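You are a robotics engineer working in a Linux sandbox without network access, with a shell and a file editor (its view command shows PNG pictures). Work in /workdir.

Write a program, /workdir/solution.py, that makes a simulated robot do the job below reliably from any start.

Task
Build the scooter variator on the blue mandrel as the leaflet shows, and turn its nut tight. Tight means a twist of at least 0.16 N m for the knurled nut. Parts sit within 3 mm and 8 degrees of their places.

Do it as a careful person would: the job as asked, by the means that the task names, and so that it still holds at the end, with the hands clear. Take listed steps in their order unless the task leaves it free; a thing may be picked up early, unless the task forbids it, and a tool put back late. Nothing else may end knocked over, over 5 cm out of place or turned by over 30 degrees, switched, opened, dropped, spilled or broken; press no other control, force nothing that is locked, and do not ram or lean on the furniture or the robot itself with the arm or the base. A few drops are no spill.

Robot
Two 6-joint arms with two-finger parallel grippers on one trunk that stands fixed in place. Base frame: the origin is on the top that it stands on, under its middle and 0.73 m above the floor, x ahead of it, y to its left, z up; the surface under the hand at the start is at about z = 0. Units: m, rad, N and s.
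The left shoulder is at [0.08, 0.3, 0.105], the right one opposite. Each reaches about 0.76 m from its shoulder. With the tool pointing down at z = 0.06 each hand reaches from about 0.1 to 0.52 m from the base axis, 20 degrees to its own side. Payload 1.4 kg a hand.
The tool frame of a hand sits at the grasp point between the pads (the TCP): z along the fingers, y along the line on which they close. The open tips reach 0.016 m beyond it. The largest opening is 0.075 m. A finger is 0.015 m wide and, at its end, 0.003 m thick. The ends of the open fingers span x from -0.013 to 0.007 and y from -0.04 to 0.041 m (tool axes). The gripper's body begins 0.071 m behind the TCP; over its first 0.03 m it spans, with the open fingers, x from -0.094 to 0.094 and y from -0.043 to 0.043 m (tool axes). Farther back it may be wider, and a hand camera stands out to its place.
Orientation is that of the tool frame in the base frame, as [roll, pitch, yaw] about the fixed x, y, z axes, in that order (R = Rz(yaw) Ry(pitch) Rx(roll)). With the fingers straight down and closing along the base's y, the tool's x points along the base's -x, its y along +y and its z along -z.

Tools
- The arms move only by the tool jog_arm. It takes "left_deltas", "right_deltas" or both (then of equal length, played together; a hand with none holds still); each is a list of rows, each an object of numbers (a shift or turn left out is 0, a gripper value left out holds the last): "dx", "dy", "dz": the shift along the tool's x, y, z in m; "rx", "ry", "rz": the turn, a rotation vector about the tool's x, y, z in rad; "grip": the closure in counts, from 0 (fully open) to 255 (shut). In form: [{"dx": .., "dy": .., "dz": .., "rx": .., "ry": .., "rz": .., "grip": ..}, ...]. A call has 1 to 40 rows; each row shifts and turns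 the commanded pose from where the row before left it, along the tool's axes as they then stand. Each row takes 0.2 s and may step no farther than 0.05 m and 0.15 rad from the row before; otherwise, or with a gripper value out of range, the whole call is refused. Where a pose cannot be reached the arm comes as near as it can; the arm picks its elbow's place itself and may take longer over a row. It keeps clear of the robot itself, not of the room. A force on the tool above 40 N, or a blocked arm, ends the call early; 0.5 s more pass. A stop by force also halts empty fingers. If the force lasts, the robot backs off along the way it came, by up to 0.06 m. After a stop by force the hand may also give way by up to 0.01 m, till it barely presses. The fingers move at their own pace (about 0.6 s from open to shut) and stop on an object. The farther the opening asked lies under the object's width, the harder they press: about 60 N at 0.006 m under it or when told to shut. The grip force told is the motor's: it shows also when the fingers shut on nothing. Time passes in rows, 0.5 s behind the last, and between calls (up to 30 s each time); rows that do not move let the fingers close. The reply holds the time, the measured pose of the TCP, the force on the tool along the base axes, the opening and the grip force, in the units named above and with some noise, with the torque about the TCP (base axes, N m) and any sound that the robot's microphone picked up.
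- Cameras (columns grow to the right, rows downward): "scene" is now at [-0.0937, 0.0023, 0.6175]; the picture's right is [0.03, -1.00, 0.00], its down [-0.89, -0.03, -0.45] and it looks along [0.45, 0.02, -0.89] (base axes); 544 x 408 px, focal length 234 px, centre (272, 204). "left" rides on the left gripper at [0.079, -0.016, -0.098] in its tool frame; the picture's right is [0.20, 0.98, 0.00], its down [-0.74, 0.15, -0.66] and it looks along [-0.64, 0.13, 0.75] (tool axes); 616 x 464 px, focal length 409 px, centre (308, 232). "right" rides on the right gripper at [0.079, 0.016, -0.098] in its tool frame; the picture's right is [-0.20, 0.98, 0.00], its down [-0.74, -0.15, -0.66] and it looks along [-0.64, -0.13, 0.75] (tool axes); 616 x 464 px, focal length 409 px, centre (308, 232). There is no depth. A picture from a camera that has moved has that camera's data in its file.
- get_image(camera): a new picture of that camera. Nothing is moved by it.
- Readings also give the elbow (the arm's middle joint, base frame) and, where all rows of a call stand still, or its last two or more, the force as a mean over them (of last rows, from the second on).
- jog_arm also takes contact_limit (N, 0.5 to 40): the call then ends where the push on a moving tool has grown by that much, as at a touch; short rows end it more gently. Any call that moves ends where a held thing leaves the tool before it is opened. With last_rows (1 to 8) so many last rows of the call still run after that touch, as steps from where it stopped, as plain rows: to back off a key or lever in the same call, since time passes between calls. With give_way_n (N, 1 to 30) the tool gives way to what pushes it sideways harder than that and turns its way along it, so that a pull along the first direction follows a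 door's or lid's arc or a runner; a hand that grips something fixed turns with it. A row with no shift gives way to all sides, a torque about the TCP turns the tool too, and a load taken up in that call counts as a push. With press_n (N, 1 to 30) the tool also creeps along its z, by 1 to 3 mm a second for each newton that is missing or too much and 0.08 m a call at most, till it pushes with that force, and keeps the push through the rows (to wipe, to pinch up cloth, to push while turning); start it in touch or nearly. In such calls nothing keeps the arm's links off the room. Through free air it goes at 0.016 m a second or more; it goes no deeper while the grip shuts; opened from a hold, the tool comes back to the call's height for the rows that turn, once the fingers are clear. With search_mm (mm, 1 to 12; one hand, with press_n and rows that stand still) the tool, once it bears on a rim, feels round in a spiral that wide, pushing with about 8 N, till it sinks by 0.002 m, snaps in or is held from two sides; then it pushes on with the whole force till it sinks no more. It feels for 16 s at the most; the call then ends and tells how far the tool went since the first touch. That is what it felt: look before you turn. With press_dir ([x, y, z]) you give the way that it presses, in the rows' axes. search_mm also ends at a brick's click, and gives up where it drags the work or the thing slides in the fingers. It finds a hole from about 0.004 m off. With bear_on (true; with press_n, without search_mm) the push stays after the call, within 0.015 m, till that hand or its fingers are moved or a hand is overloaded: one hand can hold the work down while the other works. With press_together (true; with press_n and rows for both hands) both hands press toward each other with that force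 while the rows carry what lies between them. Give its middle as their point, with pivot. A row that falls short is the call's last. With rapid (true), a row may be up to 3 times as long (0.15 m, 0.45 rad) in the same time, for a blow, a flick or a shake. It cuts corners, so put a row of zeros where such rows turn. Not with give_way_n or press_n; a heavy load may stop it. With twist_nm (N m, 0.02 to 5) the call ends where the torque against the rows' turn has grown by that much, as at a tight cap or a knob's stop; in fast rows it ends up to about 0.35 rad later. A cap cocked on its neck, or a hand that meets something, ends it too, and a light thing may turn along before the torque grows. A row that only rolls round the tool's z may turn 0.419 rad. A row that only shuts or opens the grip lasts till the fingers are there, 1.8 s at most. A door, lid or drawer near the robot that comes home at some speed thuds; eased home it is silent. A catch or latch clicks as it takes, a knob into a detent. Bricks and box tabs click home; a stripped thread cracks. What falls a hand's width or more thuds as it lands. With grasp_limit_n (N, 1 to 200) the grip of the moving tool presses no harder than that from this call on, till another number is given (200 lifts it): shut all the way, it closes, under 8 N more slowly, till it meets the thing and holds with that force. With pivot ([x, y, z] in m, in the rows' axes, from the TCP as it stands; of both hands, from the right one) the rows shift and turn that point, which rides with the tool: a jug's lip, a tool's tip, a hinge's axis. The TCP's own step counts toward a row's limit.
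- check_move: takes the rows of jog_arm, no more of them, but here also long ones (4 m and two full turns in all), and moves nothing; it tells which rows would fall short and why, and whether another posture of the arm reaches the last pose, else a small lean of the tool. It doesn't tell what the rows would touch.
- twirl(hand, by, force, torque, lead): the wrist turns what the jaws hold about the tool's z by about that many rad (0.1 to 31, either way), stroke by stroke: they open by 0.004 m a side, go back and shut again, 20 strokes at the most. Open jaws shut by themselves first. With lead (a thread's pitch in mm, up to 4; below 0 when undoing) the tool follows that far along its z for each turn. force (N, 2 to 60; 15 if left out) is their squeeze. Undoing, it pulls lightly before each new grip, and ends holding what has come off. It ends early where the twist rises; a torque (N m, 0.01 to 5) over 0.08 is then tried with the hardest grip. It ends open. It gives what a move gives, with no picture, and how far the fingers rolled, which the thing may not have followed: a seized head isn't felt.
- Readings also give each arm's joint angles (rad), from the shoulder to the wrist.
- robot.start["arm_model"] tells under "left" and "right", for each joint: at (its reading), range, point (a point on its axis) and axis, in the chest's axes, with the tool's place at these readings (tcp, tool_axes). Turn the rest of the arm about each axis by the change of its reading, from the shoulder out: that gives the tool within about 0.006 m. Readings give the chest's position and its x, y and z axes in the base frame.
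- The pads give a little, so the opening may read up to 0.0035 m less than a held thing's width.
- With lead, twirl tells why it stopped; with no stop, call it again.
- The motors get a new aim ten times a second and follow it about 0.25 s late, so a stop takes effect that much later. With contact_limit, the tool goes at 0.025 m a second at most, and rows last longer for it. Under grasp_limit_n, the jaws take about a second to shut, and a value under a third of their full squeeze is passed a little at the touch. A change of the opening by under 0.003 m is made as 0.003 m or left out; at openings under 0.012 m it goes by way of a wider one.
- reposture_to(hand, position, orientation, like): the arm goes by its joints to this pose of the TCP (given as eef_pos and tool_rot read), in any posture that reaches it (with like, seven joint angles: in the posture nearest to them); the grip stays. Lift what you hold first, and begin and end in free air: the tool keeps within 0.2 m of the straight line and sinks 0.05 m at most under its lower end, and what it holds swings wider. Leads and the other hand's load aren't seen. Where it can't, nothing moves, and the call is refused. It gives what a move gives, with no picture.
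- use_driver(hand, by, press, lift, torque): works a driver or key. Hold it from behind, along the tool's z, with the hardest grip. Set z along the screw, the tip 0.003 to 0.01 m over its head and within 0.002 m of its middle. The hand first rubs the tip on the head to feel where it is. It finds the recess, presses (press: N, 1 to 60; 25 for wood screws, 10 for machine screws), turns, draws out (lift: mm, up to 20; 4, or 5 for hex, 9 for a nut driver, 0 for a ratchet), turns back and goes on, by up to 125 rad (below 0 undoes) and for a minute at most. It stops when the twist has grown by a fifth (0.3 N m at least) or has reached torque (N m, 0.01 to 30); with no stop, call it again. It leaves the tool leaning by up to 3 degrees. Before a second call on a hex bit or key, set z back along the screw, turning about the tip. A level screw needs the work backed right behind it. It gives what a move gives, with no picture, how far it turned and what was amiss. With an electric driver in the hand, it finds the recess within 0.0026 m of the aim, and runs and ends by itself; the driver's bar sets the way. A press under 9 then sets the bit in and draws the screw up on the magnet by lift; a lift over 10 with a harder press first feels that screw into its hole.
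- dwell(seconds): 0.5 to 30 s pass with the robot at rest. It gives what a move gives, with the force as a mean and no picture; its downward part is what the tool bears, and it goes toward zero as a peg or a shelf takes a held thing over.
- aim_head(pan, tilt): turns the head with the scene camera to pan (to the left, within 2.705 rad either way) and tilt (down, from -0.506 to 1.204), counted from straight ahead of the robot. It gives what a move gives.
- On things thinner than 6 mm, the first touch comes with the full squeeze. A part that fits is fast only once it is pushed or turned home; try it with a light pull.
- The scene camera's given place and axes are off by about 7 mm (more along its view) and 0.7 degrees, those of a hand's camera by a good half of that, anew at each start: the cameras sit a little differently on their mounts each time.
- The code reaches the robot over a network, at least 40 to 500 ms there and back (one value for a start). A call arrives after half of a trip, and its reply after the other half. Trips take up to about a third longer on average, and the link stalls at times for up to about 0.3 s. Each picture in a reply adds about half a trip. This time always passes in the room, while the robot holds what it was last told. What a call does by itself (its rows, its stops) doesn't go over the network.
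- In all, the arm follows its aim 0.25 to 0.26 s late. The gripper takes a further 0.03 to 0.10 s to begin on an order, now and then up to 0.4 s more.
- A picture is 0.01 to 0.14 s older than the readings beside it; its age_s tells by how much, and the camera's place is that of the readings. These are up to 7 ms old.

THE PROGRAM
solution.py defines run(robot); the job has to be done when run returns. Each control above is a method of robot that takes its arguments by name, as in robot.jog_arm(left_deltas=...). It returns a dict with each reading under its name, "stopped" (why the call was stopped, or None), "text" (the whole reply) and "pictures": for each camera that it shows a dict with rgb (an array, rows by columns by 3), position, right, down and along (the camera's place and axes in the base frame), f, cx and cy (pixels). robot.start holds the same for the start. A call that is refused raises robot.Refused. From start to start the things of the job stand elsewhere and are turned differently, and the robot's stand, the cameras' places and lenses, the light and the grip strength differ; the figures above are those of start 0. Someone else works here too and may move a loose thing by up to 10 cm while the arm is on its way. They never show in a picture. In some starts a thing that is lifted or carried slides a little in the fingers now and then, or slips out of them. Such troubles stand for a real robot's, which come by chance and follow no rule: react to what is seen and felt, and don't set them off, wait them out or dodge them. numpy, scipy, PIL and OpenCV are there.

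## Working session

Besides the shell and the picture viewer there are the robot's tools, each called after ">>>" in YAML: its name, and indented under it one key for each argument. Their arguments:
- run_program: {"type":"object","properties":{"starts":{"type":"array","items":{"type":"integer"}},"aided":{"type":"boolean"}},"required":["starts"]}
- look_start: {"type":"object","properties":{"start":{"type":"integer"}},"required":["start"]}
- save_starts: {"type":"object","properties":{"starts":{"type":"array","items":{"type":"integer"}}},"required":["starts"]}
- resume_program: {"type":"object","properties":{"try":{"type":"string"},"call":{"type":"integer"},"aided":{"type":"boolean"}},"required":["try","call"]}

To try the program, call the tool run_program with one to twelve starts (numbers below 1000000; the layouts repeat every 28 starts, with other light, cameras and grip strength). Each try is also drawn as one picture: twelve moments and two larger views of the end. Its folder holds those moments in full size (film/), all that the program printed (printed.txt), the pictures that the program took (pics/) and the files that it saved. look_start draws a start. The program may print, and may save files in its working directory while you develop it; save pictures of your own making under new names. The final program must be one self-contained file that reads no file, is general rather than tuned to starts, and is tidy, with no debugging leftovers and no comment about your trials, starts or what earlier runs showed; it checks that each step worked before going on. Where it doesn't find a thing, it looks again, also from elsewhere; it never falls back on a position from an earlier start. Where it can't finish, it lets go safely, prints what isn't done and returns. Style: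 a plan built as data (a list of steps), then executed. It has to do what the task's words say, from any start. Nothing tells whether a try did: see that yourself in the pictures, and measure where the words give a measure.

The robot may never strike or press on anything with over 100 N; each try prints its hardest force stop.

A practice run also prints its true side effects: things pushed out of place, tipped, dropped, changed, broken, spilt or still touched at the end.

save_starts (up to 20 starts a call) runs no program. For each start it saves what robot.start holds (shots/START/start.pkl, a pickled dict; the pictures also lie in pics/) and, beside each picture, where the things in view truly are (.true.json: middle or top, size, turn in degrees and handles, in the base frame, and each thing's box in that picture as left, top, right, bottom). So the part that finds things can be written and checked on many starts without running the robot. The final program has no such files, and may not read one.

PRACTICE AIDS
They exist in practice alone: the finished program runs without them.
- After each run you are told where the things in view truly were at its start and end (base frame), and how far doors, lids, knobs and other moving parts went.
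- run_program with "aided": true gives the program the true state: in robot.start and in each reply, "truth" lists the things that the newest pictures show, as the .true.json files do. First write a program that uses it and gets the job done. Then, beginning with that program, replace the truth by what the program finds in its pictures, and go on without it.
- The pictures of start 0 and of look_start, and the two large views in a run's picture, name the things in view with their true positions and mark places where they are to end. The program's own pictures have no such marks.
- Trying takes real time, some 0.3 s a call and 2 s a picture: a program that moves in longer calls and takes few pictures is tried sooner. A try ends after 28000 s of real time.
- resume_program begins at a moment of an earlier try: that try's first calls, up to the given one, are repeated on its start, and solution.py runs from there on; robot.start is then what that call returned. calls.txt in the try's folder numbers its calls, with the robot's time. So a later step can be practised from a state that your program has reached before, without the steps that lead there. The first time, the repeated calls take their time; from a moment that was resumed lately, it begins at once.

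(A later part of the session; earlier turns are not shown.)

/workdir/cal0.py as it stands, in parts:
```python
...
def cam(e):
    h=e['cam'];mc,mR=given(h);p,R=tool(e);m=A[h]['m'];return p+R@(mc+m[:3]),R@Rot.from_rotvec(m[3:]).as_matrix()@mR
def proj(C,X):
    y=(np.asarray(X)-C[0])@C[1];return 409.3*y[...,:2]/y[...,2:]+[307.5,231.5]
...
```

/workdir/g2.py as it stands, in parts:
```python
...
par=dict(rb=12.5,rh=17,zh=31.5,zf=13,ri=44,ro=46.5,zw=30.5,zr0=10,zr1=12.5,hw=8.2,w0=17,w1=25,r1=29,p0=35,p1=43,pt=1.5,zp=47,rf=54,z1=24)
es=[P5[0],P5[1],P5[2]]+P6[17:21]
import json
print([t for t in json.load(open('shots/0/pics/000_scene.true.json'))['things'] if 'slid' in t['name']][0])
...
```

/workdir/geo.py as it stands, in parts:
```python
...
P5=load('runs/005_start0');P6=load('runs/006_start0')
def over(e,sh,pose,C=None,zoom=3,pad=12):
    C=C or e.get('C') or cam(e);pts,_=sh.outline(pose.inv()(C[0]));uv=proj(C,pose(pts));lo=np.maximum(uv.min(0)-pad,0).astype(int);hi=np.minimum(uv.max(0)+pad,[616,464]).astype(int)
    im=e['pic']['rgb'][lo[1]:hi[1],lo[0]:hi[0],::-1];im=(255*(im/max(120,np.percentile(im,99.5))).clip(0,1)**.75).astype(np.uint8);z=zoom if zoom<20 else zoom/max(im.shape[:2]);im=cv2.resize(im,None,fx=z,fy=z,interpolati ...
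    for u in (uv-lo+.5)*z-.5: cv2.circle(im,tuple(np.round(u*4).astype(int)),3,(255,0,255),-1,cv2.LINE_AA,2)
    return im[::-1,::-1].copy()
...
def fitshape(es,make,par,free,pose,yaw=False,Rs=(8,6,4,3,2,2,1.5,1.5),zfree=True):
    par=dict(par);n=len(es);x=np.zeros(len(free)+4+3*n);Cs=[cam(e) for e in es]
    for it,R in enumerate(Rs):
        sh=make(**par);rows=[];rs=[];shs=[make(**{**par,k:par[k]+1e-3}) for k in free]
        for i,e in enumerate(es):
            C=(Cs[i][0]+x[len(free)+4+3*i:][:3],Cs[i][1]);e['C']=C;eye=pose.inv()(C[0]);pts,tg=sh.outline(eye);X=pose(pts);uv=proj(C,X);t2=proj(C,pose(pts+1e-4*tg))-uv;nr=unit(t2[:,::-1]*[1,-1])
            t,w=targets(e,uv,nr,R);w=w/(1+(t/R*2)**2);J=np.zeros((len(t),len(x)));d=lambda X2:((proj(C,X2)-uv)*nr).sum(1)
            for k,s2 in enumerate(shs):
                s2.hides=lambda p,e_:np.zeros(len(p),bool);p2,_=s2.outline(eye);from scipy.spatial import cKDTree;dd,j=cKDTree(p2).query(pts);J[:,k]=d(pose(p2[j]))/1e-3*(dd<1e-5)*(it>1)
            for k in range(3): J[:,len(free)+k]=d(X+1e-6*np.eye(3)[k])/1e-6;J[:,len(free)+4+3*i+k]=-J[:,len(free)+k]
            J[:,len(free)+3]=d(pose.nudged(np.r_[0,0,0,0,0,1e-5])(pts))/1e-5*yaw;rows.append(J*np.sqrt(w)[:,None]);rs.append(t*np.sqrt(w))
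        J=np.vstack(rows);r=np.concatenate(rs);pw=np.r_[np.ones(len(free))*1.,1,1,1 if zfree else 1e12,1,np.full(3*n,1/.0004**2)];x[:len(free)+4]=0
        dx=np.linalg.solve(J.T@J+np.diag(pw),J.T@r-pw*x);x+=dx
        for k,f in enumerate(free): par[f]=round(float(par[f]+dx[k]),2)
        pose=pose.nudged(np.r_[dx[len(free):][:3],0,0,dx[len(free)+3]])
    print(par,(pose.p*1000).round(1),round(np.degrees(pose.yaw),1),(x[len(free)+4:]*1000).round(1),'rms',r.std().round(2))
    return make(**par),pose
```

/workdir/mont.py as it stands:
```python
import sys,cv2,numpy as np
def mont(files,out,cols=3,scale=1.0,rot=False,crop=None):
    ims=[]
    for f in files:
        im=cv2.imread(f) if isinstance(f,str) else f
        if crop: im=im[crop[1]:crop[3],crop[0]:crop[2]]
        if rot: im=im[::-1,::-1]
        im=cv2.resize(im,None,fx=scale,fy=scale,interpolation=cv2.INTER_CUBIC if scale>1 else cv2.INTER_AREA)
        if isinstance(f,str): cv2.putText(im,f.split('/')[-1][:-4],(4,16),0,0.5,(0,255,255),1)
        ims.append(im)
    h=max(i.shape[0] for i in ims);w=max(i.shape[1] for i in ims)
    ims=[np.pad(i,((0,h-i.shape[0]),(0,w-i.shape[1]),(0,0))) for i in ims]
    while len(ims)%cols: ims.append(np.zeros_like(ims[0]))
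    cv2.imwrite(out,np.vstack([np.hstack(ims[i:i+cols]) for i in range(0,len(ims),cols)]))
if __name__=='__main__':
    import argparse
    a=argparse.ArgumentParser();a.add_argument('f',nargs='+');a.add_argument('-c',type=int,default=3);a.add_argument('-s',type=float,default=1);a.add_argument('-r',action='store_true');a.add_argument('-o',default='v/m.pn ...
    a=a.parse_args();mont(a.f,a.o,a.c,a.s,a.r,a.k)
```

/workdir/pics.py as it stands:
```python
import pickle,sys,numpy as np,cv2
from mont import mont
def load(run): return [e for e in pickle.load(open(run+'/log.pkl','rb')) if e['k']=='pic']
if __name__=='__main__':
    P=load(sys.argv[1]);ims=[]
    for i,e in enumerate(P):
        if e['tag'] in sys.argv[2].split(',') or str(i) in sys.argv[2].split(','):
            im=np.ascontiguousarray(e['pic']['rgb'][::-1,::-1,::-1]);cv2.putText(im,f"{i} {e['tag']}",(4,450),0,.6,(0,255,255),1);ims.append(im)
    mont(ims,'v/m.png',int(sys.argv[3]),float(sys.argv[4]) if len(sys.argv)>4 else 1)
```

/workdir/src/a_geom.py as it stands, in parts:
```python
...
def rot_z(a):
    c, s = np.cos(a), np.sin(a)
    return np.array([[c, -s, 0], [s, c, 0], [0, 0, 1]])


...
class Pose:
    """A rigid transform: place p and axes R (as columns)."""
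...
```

View /workdir/v/m.png

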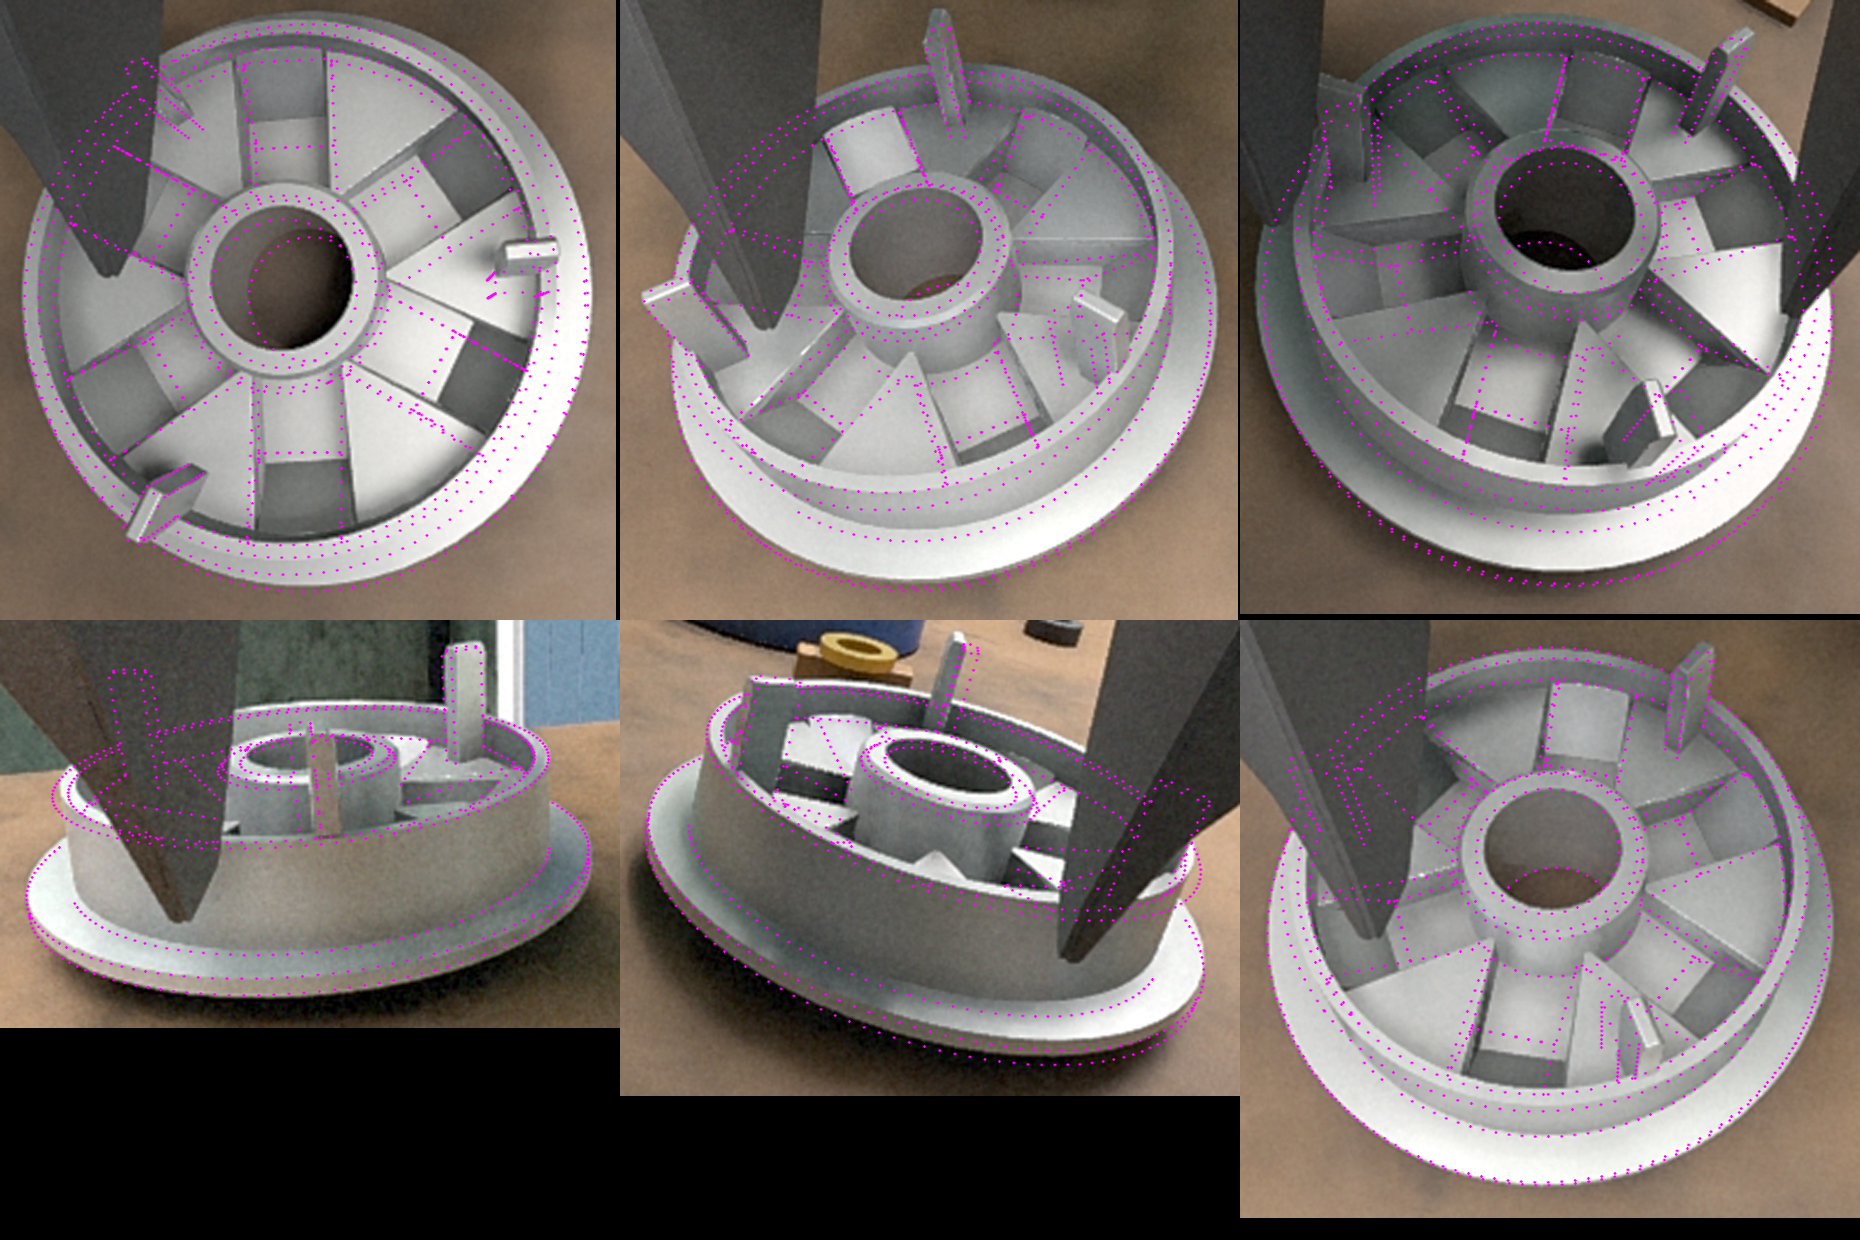

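```bash
cd /workdir && python - <<'E'
from mont import mont
import cv2
ims=[]
for s in range(28):
    im=cv2.imread(f'shots/{s}/pics/000_scene.png')[60:330,60:484].copy();cv2.putText(im,str(s),(4,20),0,.7,(0,255,255),2);ims.append(im)
mont(ims,'v/m.png',5,.9)
E
cp solution.py explore6.py
cat > solution.py <<'E'
import time,os,socket
def run(robot):
    t=time.time();robot.dwell(seconds=20);t1=time.time()
    for i in range(3): robot.get_image(camera='left')
    print(socket.gethostname(),os.getpid(),os.cpu_count(),round(t%1000),round(t1%1000),round(time.time()%1000))
E
```

```text
(no output)
```

View /workdir/v/m.png

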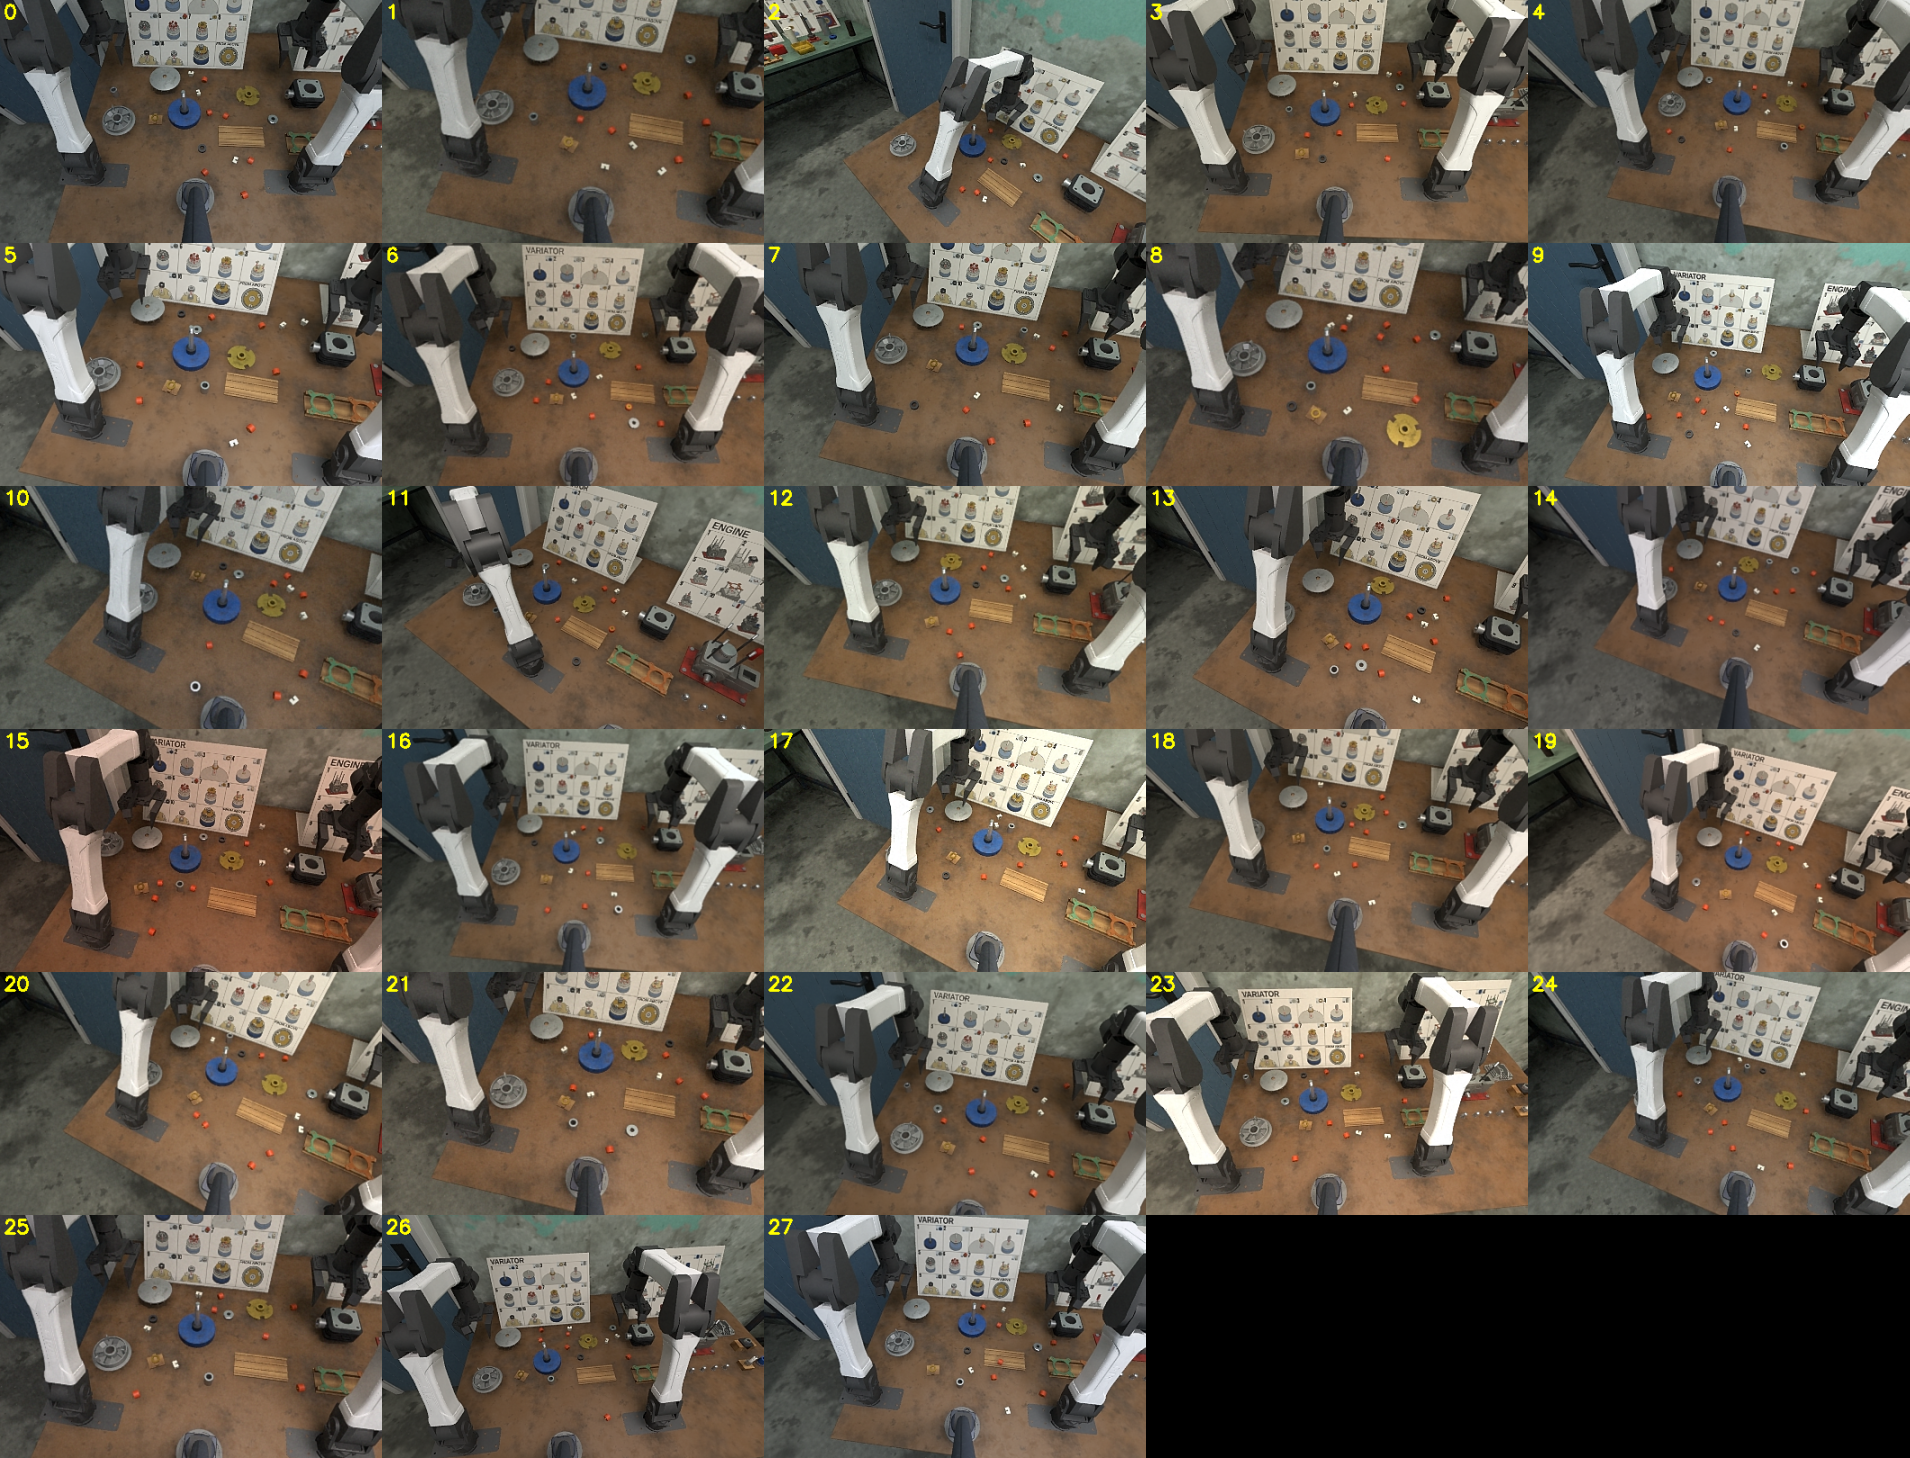

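>>> run_program:
  starts: [0,1,2,3]

```text
start 0: the program ran to its end; ended at 22 s after 4 calls; force stops 0; side effects: none; picture: runs/007_start0/film.png
truly, at the start (base frame, m): blue mandrel middle [0.275, 0.045, 0.065], turned -90.0 degrees; finned fixed pulley middle [0.402, 0.12, 0.036], turned -93.0 degrees; brass shim middle [0.25, 0.141, 0.017], turned -88.0 degrees; steel boss middle [0.347, 0.294, 0.017], turned -45.0 degrees; sliding pulley middle [0.237, 0.26, 0.024], turned -3.0 degrees; orange roller middle [0.42, -0.02, 0.01], turned 79.0 degrees; orange roller middle [0.016, -0.137, 0.01], turned 27.0 degrees; orange roller middle [0.27, -0.094, 0.01], turned 146.0 degrees; orange roller middle [0.076, -0.026, 0.01], turned 45.0 degrees; orange roller middle [0.117, -0.163, 0.01], turned 153.0 degrees; orange roller middle [0.281, -0.038, 0.01], turned 26.0 degrees; gold ramp plate middle [0.359, -0.176, 0.009], turned 114.0 degrees; white slide middle [0.361, 0.0, 0.009], turned 108.0 degrees; white slide middle [0.116, -0.116, 0.009], turned -112.0 degrees; white slide middle [0.448, 0.03, 0.009], turned -6.0 degrees; dark spacer middle [0.153, -0.017, 0.005], turned 89.0 degrees
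truly, at the end (base frame, m): blue mandrel middle [0.275, 0.045, 0.065], turned -90.0 degrees; finned fixed pulley middle [0.402, 0.12, 0.036], turned -93.0 degrees; brass shim middle [0.25, 0.141, 0.017], turned -88.0 degrees; steel boss middle [0.347, 0.294, 0.017], turned -45.0 degrees; sliding pulley middle [0.237, 0.26, 0.024], turned -3.0 degrees; orange roller middle [0.42, -0.02, 0.01], turned 79.0 degrees; orange roller middle [0.016, -0.137, 0.01], turned 27.0 degrees; orange roller middle [0.27, -0.094, 0.01], turned 146.0 degrees; orange roller middle [0.076, -0.026, 0.01], turned 45.0 degrees; orange roller middle [0.117, -0.163, 0.01], turned 153.0 degrees; orange roller middle [0.281, -0.038, 0.01], turned 26.0 degrees; gold ramp plate middle [0.359, -0.176, 0.009], turned 114.0 degrees; white slide middle [0.361, 0.0, 0.009], turned 108.0 degrees; white slide middle [0.116, -0.116, 0.009], turned -112.0 degrees; white slide middle [0.448, 0.03, 0.009], turned -6.0 degrees; dark spacer middle [0.153, -0.017, 0.005], turned 89.0 degrees
vm 1968 2 64 81 85

start 1: the program ran to its end; ended at 21 s after 4 calls; force stops 0; side effects: none; picture: runs/007_start1/film.png
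truly, at the start (base frame, m): blue mandrel middle [0.326, 0.064, 0.065], turned -93.0 degrees; finned fixed pulley middle [0.447, 0.229, 0.036], turned -96.0 degrees; brass shim middle [0.158, 0.084, 0.017], turned -106.0 degrees; steel boss middle [0.207, 0.189, 0.017], turned -158.0 degrees; sliding pulley middle [0.224, 0.31, 0.024], turned 162.0 degrees; orange roller middle [0.292, -0.273, 0.01], turned 95.0 degrees; orange roller middle [0.235, 0.066, 0.01], turned -5.0 degrees; orange roller middle [0.168, -0.199, 0.01], turned 106.0 degrees; orange roller middle [0.373, -0.223, 0.01], turned -140.0 degrees; orange roller middle [0.439, -0.028, 0.01], turned -137.0 degrees; orange roller middle [0.217, -0.023, 0.01], turned -46.0 degrees; gold ramp plate middle [0.398, -0.105, 0.009], turned 179.0 degrees; white slide middle [0.112, -0.019, 0.009], turned 177.0 degrees; white slide middle [0.184, -0.082, 0.009], turned 138.0 degrees; white slide middle [0.128, -0.158, 0.009], turned 47.0 degrees; dark spacer middle [0.437, 0.03, 0.005], turned -70.0 degrees
truly, at the end (base frame, m): blue mandrel middle [0.326, 0.064, 0.065], turned -93.0 degrees; finned fixed pulley middle [0.447, 0.229, 0.036], turned -96.0 degrees; brass shim middle [0.158, 0.084, 0.017], turned -106.0 degrees; steel boss middle [0.207, 0.189, 0.017], turned -158.0 degrees; sliding pulley middle [0.224, 0.31, 0.024], turned 162.0 degrees; orange roller middle [0.292, -0.273, 0.01], turned 95.0 degrees; orange roller middle [0.235, 0.066, 0.01], turned -5.0 degrees; orange roller middle [0.168, -0.199, 0.01], turned 106.0 degrees; orange roller middle [0.373, -0.223, 0.01], turned -140.0 degrees; orange roller middle [0.439, -0.028, 0.01], turned -137.0 degrees; orange roller middle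 [0.217, -0.023, 0.01], turned -46.0 degrees; gold ramp plate middle [0.398, -0.105, 0.009], turned 179.0 degrees; white slide middle [0.112, -0.019, 0.009], turned 177.0 degrees; white slide middle [0.184, -0.082, 0.009], turned 138.0 degrees; white slide middle [0.128, -0.158, 0.009], turned 47.0 degrees; dark spacer middle [0.437, 0.03, 0.005], turned -70.0 degrees
vm 1956 2 64 80 83

start 2: the program ran to its end; ended at 21 s after 4 calls; force stops 0; side effects: none; picture: runs/007_start2/film.png
truly, at the start (base frame, m): blue mandrel middle [0.325, 0.345, 0.065], turned -90.0 degrees; finned fixed pulley middle [0.422, 0.502, 0.036], turned -90.0 degrees; sliding pulley middle [0.129, 0.553, 0.024], turned 116.0 degrees; orange roller middle [0.315, 0.246, 0.01], turned 178.0 degrees; orange roller middle [0.176, 0.202, 0.01], turned 170.0 degrees; orange roller middle [0.41, 0.407, 0.01], turned 93.0 degrees; orange roller middle [0.149, 0.246, 0.01], turned 169.0 degrees; orange roller middle [0.444, 0.339, 0.01], turned 51.0 degrees; orange roller middle [0.532, 0.04, 0.01], turned -15.0 degrees; gold ramp plate middle [0.456, 0.237, 0.009], turned 82.0 degrees; white slide middle [0.172, 0.168, 0.009], turned -68.0 degrees; white slide middle [0.378, 0.143, 0.009], turned -144.0 degrees; dark spacer middle [0.351, 0.206, 0.005], turned -153.0 degrees; knurled nut middle [0.369, 0.076, 0.007], turned 66.0 degrees; silver cylinder head middle [0.425, -0.465, 0.017], turned -90.0 degrees; dome nut middle [0.225, -0.262, 0.013], turned -90.0 degrees
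truly, at the end (base frame, m): blue mandrel middle [0.325, 0.345, 0.065], turned -90.0 degrees; finned fixed pulley middle [0.422, 0.502, 0.036], turned -90.0 degrees; sliding pulley middle [0.129, 0.553, 0.024], turned 116.0 degrees; orange roller middle [0.315, 0.246, 0.01], turned 178.0 degrees; orange roller middle [0.176, 0.202, 0.01], turned 170.0 degrees; orange roller middle [0.41, 0.407, 0.01], turned 93.0 degrees; orange roller middle [0.149, 0.246, 0.01], turned 169.0 degrees; orange roller middle [0.444, 0.339, 0.01], turned 51.0 degrees; orange roller middle [0.532, 0.04, 0.01], turned -15.0 degrees; gold ramp plate middle [0.456, 0.237, 0.009], turned 82.0 degrees; white slide middle [0.172, 0.168, 0.009], turned -68.0 degrees; white slide middle [0.378, 0.143, 0.009], turned -144.0 degrees; dark spacer middle [0.351, 0.206, 0.005], turned -153.0 degrees; knurled nut middle [0.369, 0.076, 0.007], turned 66.0 degrees; silver cylinder head middle [0.425, -0.465, 0.017], turned -90.0 degrees; dome nut middle [0.225, -0.262, 0.013], turned -90.0 degrees
vm 1972 2 65 81 84

start 3: the program ran to its end; ended at 21 s after 4 calls; force stops 0; side effects: none; picture: runs/007_start3/film.png
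truly, at the start (base frame, m): blue mandrel middle [0.328, 0.046, 0.065], turned -83.0 degrees; finned fixed pulley middle [0.432, 0.218, 0.036], turned -114.0 degrees; brass shim middle [0.163, 0.114, 0.017], turned -82.0 degrees; steel boss middle [0.322, 0.175, 0.017], turned -180.0 degrees; sliding pulley middle [0.209, 0.266, 0.024], turned 161.0 degrees; orange roller middle [0.241, -0.008, 0.01], turned -92.0 degrees; orange roller middle [0.53, -0.252, 0.01], turned 55.0 degrees; orange roller middle [0.152, -0.167, 0.01], turned 162.0 degrees; orange roller middle [0.375, -0.249, 0.01], turned -32.0 degrees; orange roller middle [0.229, 0.103, 0.01], turned 89.0 degrees; orange roller middle [0.363, -0.05, 0.01], turned -153.0 degrees; gold ramp plate middle [0.368, -0.146, 0.009], turned 46.0 degrees; dark spacer middle [0.147, 0.045, 0.005], turned 115.0 degrees; knurled nut middle [0.457, -0.245, 0.007], turned -157.0 degrees; black finned cylinder middle [0.4, -0.351, 0.034], turned -90.0 degrees; pulley rest middle [0.432, 0.218, 0.022], turned -114.0 degrees
truly, at the end (base frame, m): blue mandrel middle [0.328, 0.046, 0.065], turned -83.0 degrees; finned fixed pulley middle [0.432, 0.218, 0.036], turned -114.0 degrees; brass shim middle [0.163, 0.114, 0.017], turned -82.0 degrees; steel boss middle [0.322, 0.175, 0.017], turned -180.0 degrees; sliding pulley middle [0.209, 0.266, 0.024], turned 161.0 degrees; orange roller middle [0.241, -0.008, 0.01], turned -92.0 degrees; orange roller middle [0.53, -0.252, 0.01], turned 55.0 degrees; orange roller middle [0.152, -0.167, 0.01], turned 162.0 degrees; orange roller middle [0.375, -0.249, 0.01], turned -32.0 degrees; orange roller middle [0.229, 0.103, 0.01], turned 89.0 degrees; orange roller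 middle [0.363, -0.05, 0.01], turned -153.0 degrees; gold ramp plate middle [0.368, -0.146, 0.009], turned 46.0 degrees; dark spacer middle [0.147, 0.045, 0.005], turned 115.0 degrees; knurled nut middle [0.457, -0.245, 0.007], turned -157.0 degrees; black finned cylinder middle [0.4, -0.351, 0.034], turned -90.0 degrees; pulley rest middle [0.432, 0.218, 0.022], turned -114.0 degrees
vm 1965 2 64 81 83
```

```bash
cd /workdir && sed -i 's/np.full(3\*n,1\/.0004\*\*2)/np.full(3*n,1\/.001**2)/; s/np.ones(len(free))\*1\./np.ones(len(free))*.2/' geo.py && python - <<'E'
s=open('g2.py').read()
i=s.index('import json')
s=s[:i]+'''
par.update(zh=34,ri=43,ro=45.5,r1=31,zr1=12.5,zf=13.5,w0=19,rb=12.4,rh=16.5)
po=Pose([.237,.26,.001],rot_z(np.radians(27)))
sh,po=fitshape(es,sliding,par,[],po,yaw=True,zfree=False,Rs=(10,8,6,4))
sh,po=fitshape(es,sliding,par,list(par),po,yaw=True,zfree=False,Rs=(8,8,8,6,6,5,4,4,3,3,2,2,2,1.5,1.5))
mont([over(es[i],sh,po,zoom=620) for i in (0,1,2,3,4,6)],'v/m.png',3)
'''
open('g2.py','w').write(s)
E
time python g2.py
```

```text
{'rb': 12.4, 'rh': 16.5, 'zh': 34, 'zf': 13.5, 'ri': 43, 'ro': 45.5, 'zw': 30.5, 'zr0': 10, 'zr1': 12.5, 'hw': 8.2, 'w0': 19, 'w1': 25, 'r1': 31, 'p0': 35, 'p1': 43, 'pt': 1.5, 'zp': 47, 'rf': 54, 'z1': 24} [237.9 259.4   1. ] 26.8 [-0.3 -0.2 -1.9 -0.6 -0.5 -0.2  0.5 -0.7 -0.9 -0.2  1.7 -1.4  0.3 -0.5 -0.8  0.7 -0.6 -1.9 -0.4  0.7 -1. ] rms 0.68
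{'rb': 12.19, 'rh': 17.12, 'zh': 31.95, 'zf': 12.2, 'ri': 43.26, 'ro': 45.99, 'zw': 30.58, 'zr0': 8.98, 'zr1': 12.21, 'hw': 8.33, 'w0': 20.72, 'w1': 22.39, 'r1': 32.6, 'p0': 36.37, 'p1': 44.31, 'pt': 1.83, 'zp': 46.35, 'rf': 54.81, 'z1': 23.86} [238.8 259.4   1. ] 26.7 [-0.4 -0.4 -1.8 -0.7 -1.  -1.  -0.6  0.7 -1.   0.2 -0.6 -1.3  1.2  2.2 -1.1  0.6 -0.7 -0.2 -0.2 -0.3  0.8] rms 0.25
real	0m17.116s
user	0m17.738s
sys	0m0.647s
```

View /workdir/v/m.png

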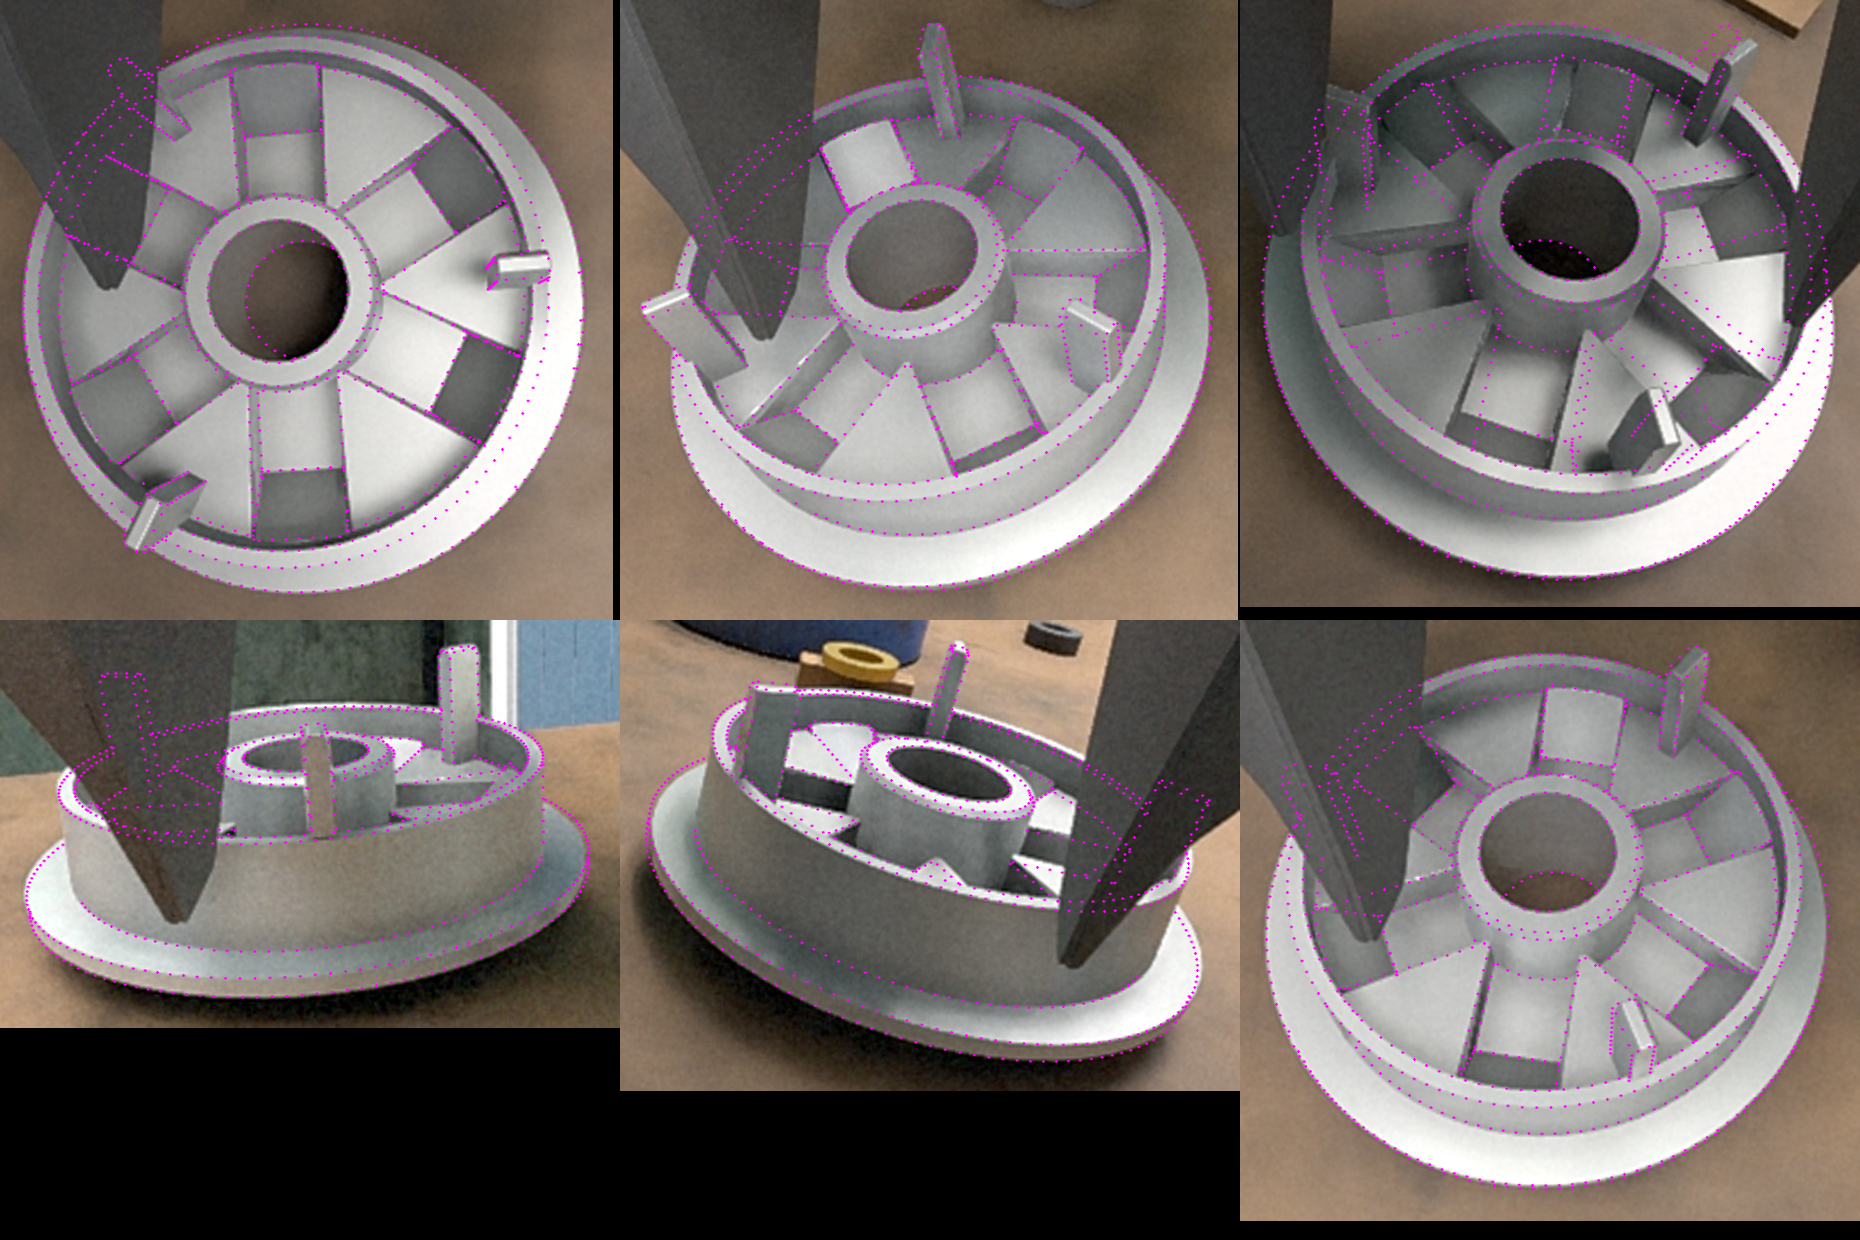

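```bash
cd /workdir && sed -i 's/^es=.*/es=[P5[0],P5[1]]+P6[17:21]/; s/^par.update.*/par.update(zh=32,ri=43,ro=45.5,r1=32,zr1=12.2,zr0=9,zf=12.2,w0=21.4,w1=21.6,rb=12.2,rh=17,p0=36,p1=44,pt=1.8,zp=47)/; s/list(par),po/[k for k in par if k not in ("rf","zp")],po/; s/Rs=(8,8,8,6,6,5,4,4,3,3,2,2,2,1.5,1.5)/Rs=(4,4,3,3,2,2,2,1.5,1.5)/; /^mont/d; s/zfree=False/zfree=True/' g2.py && python g2.py | tail -1
cat > g3.py <<'E'
from geo import *
def crop(e,X,n=90):
    im=e['pic']['rgb'][::-1,::-1,::-1];u=(np.array([615,463])-proj(cam(e),X)).astype(int);c=im[max(0,u[1]-n):u[1]+n,max(0,u[0]-n):u[0]+n];c=(255*(c/np.percentile(c,99.7)).clip(0,1)**.7).astype(np.uint8);return cv2.resize(c,None,fx=235/n,fy=235/n,interpolation=cv2.INTER_CUBIC)
print([(i,e['tag']) for i,e in enumerate(P5)]);print([(i,e['tag']) for i,e in enumerate(P6)])
mont([crop(e,[.359,-.176,.008],115) for e in P6[11:14]+[P5[15]]]+[crop(e,[.349,-.071,.008],45) for e in P6[14:17]]+[crop(P5[i],[.361,0,.008],45) for i in (14,16,17,18,6)],'v/m.png',4)
E
python g3.py
```

```text
{'rb': 12.08, 'rh': 16.91, 'zh': 32.14, 'zf': 12.79, 'ri': 42.78, 'ro': 45.55, 'zw': 30.69, 'zr0': 9.12, 'zr1': 12.31, 'hw': 8.1, 'w0': 21.37, 'w1': 22.6, 'r1': 32.13, 'p0': 35.89, 'p1': 43.73, 'pt': 1.77, 'zp': 47, 'rf': 54, 'z1': 24.08} [238.4 259.1   3. ] 26.8 [-0.5 -0.4 -1.6 -0.4 -0.3 -0.3 -0.1  0.7  0.5  0.4  0.2  0.4  1.  -0.8  0.  -0.3  0.5  0.9] rms 0.26
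[(0, 'sl'), (1, 'sl'), (2, 'sl'), (3, 'boss'), (4, 'fp'), (5, 'fp'), (6, 'shim'), (7, 'shim'), (8, 'ma'), (9, 'ma'), (10, 'ma'), (11, 'leaf'), (12, 'leaf'), (13, 'leaf'), (14, 'leaf'), (15, 'ramp'), (16, 'slide'), (17, 'slide'), (18, 'slide'), (19, 'slide'), (20, 'slide'), (21, 'nut'), (22, 'nut'), (23, 'rack'), (24, 'grip'), (25, 'grip'), (26, 'grip'), (27, 'grip'), (28, 'grip')]
[(0, 'g0'), (1, 'gr'), (2, 'g'), (3, 'gr'), (4, 'g'), (5, 'gr'), (6, 'g'), (7, 'gr'), (8, 'g'), (9, 'gr'), (10, 'g'), (11, 'ramp'), (12, 'ramp'), (13, 'ramp'), (14, 'slide'), (15, 'slide'), (16, 'slide'), (17, 'sl'), (18, 'sl'), (19, 'sl'), (20, 'sl'), (21, 'fp'), (22, 'fp')]Traceback (most recent call last):
  File "/workdir/g3.py", line 5, in <module>
    mont([crop(e,[.359,-.176,.008],115) for e in P6[11:14]+[P5[15]]]+[crop(e,[.349,-.071,.008],45) for e in P6[14:17]]+[crop(P5[i],[.361,0,.008],45) for i in (14,16,17,18,6)],'v/m.png',4)
                                                                                                                        ~~~~^^^^^^^^^^^^^^^^^^^^^^^^
  File "/workdir/g3.py", line 3, in crop
    im=e['pic']['rgb'][::-1,::-1,::-1];u=(np.array([615,463])-proj(cam(e),X)).astype(int);c=im[max(0,u[1]-n):u[1]+n,max(0,u[0]-n):u[0]+n];c=(255*(c/np.percentile(c,99.7)).clip(0,1)**.7).astype(np.uint8);return cv2.resize(c,None,fx=235/n,fy=235/n,interpolation=cv2.INTER_CUBIC)
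                                                                                                                                                    ~~~~~~~~~~~~~^^^^^^^^
    return _quantile_unchecked(
        a, q, axis, out, overwrite_input, method, keepdims, weights)
    return _ureduce(a,
                    func=_quantile_ureduce_func,
    ...<5 lines>...
                    overwrite_input=overwrite_input,
                    method=method)
    r = func(a, **kwargs)
    result = _quantile(arr,
                       quantiles=q,
    ...<2 lines>...
                       out=out,
                       weights=wgt)
    previous = arr[previous_indexes]
               ~~~^^^^^^^^^^^^^^^^^^
IndexError: index 0 is out of bounds for axis 0 with size 0
```

View /workdir/v/m.png

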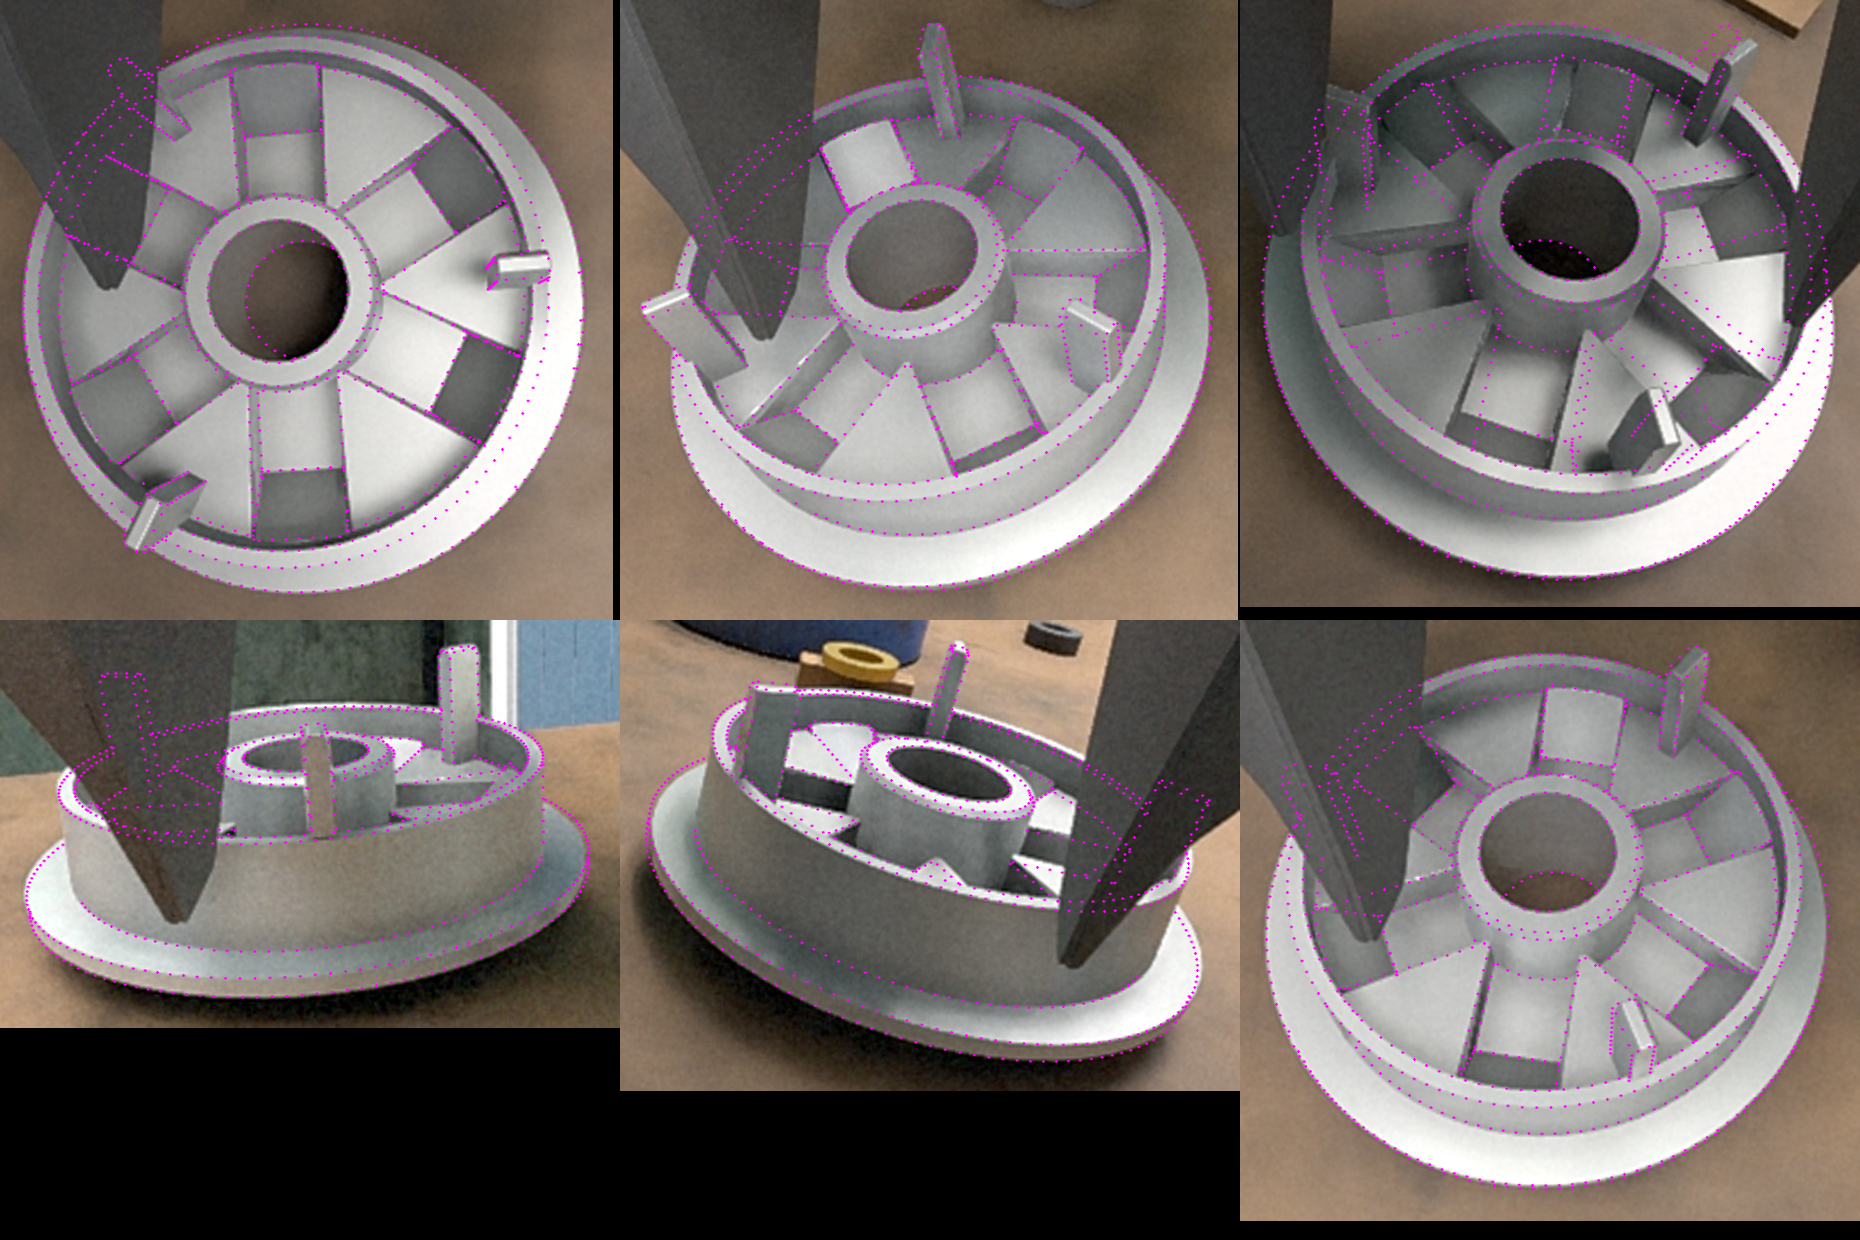

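```bash
cd /workdir && sed -i 's/^print.*//; s/(14,16,17,18,6)/(16,17,18,19,20)/; s/c=im\[max(0,u\[1\]-n)/u=u.clip(0,[615,463]);c=im[max(0,u[1]-n)/' g3.py && python g3.py && echo ok
```

```text
ok
```

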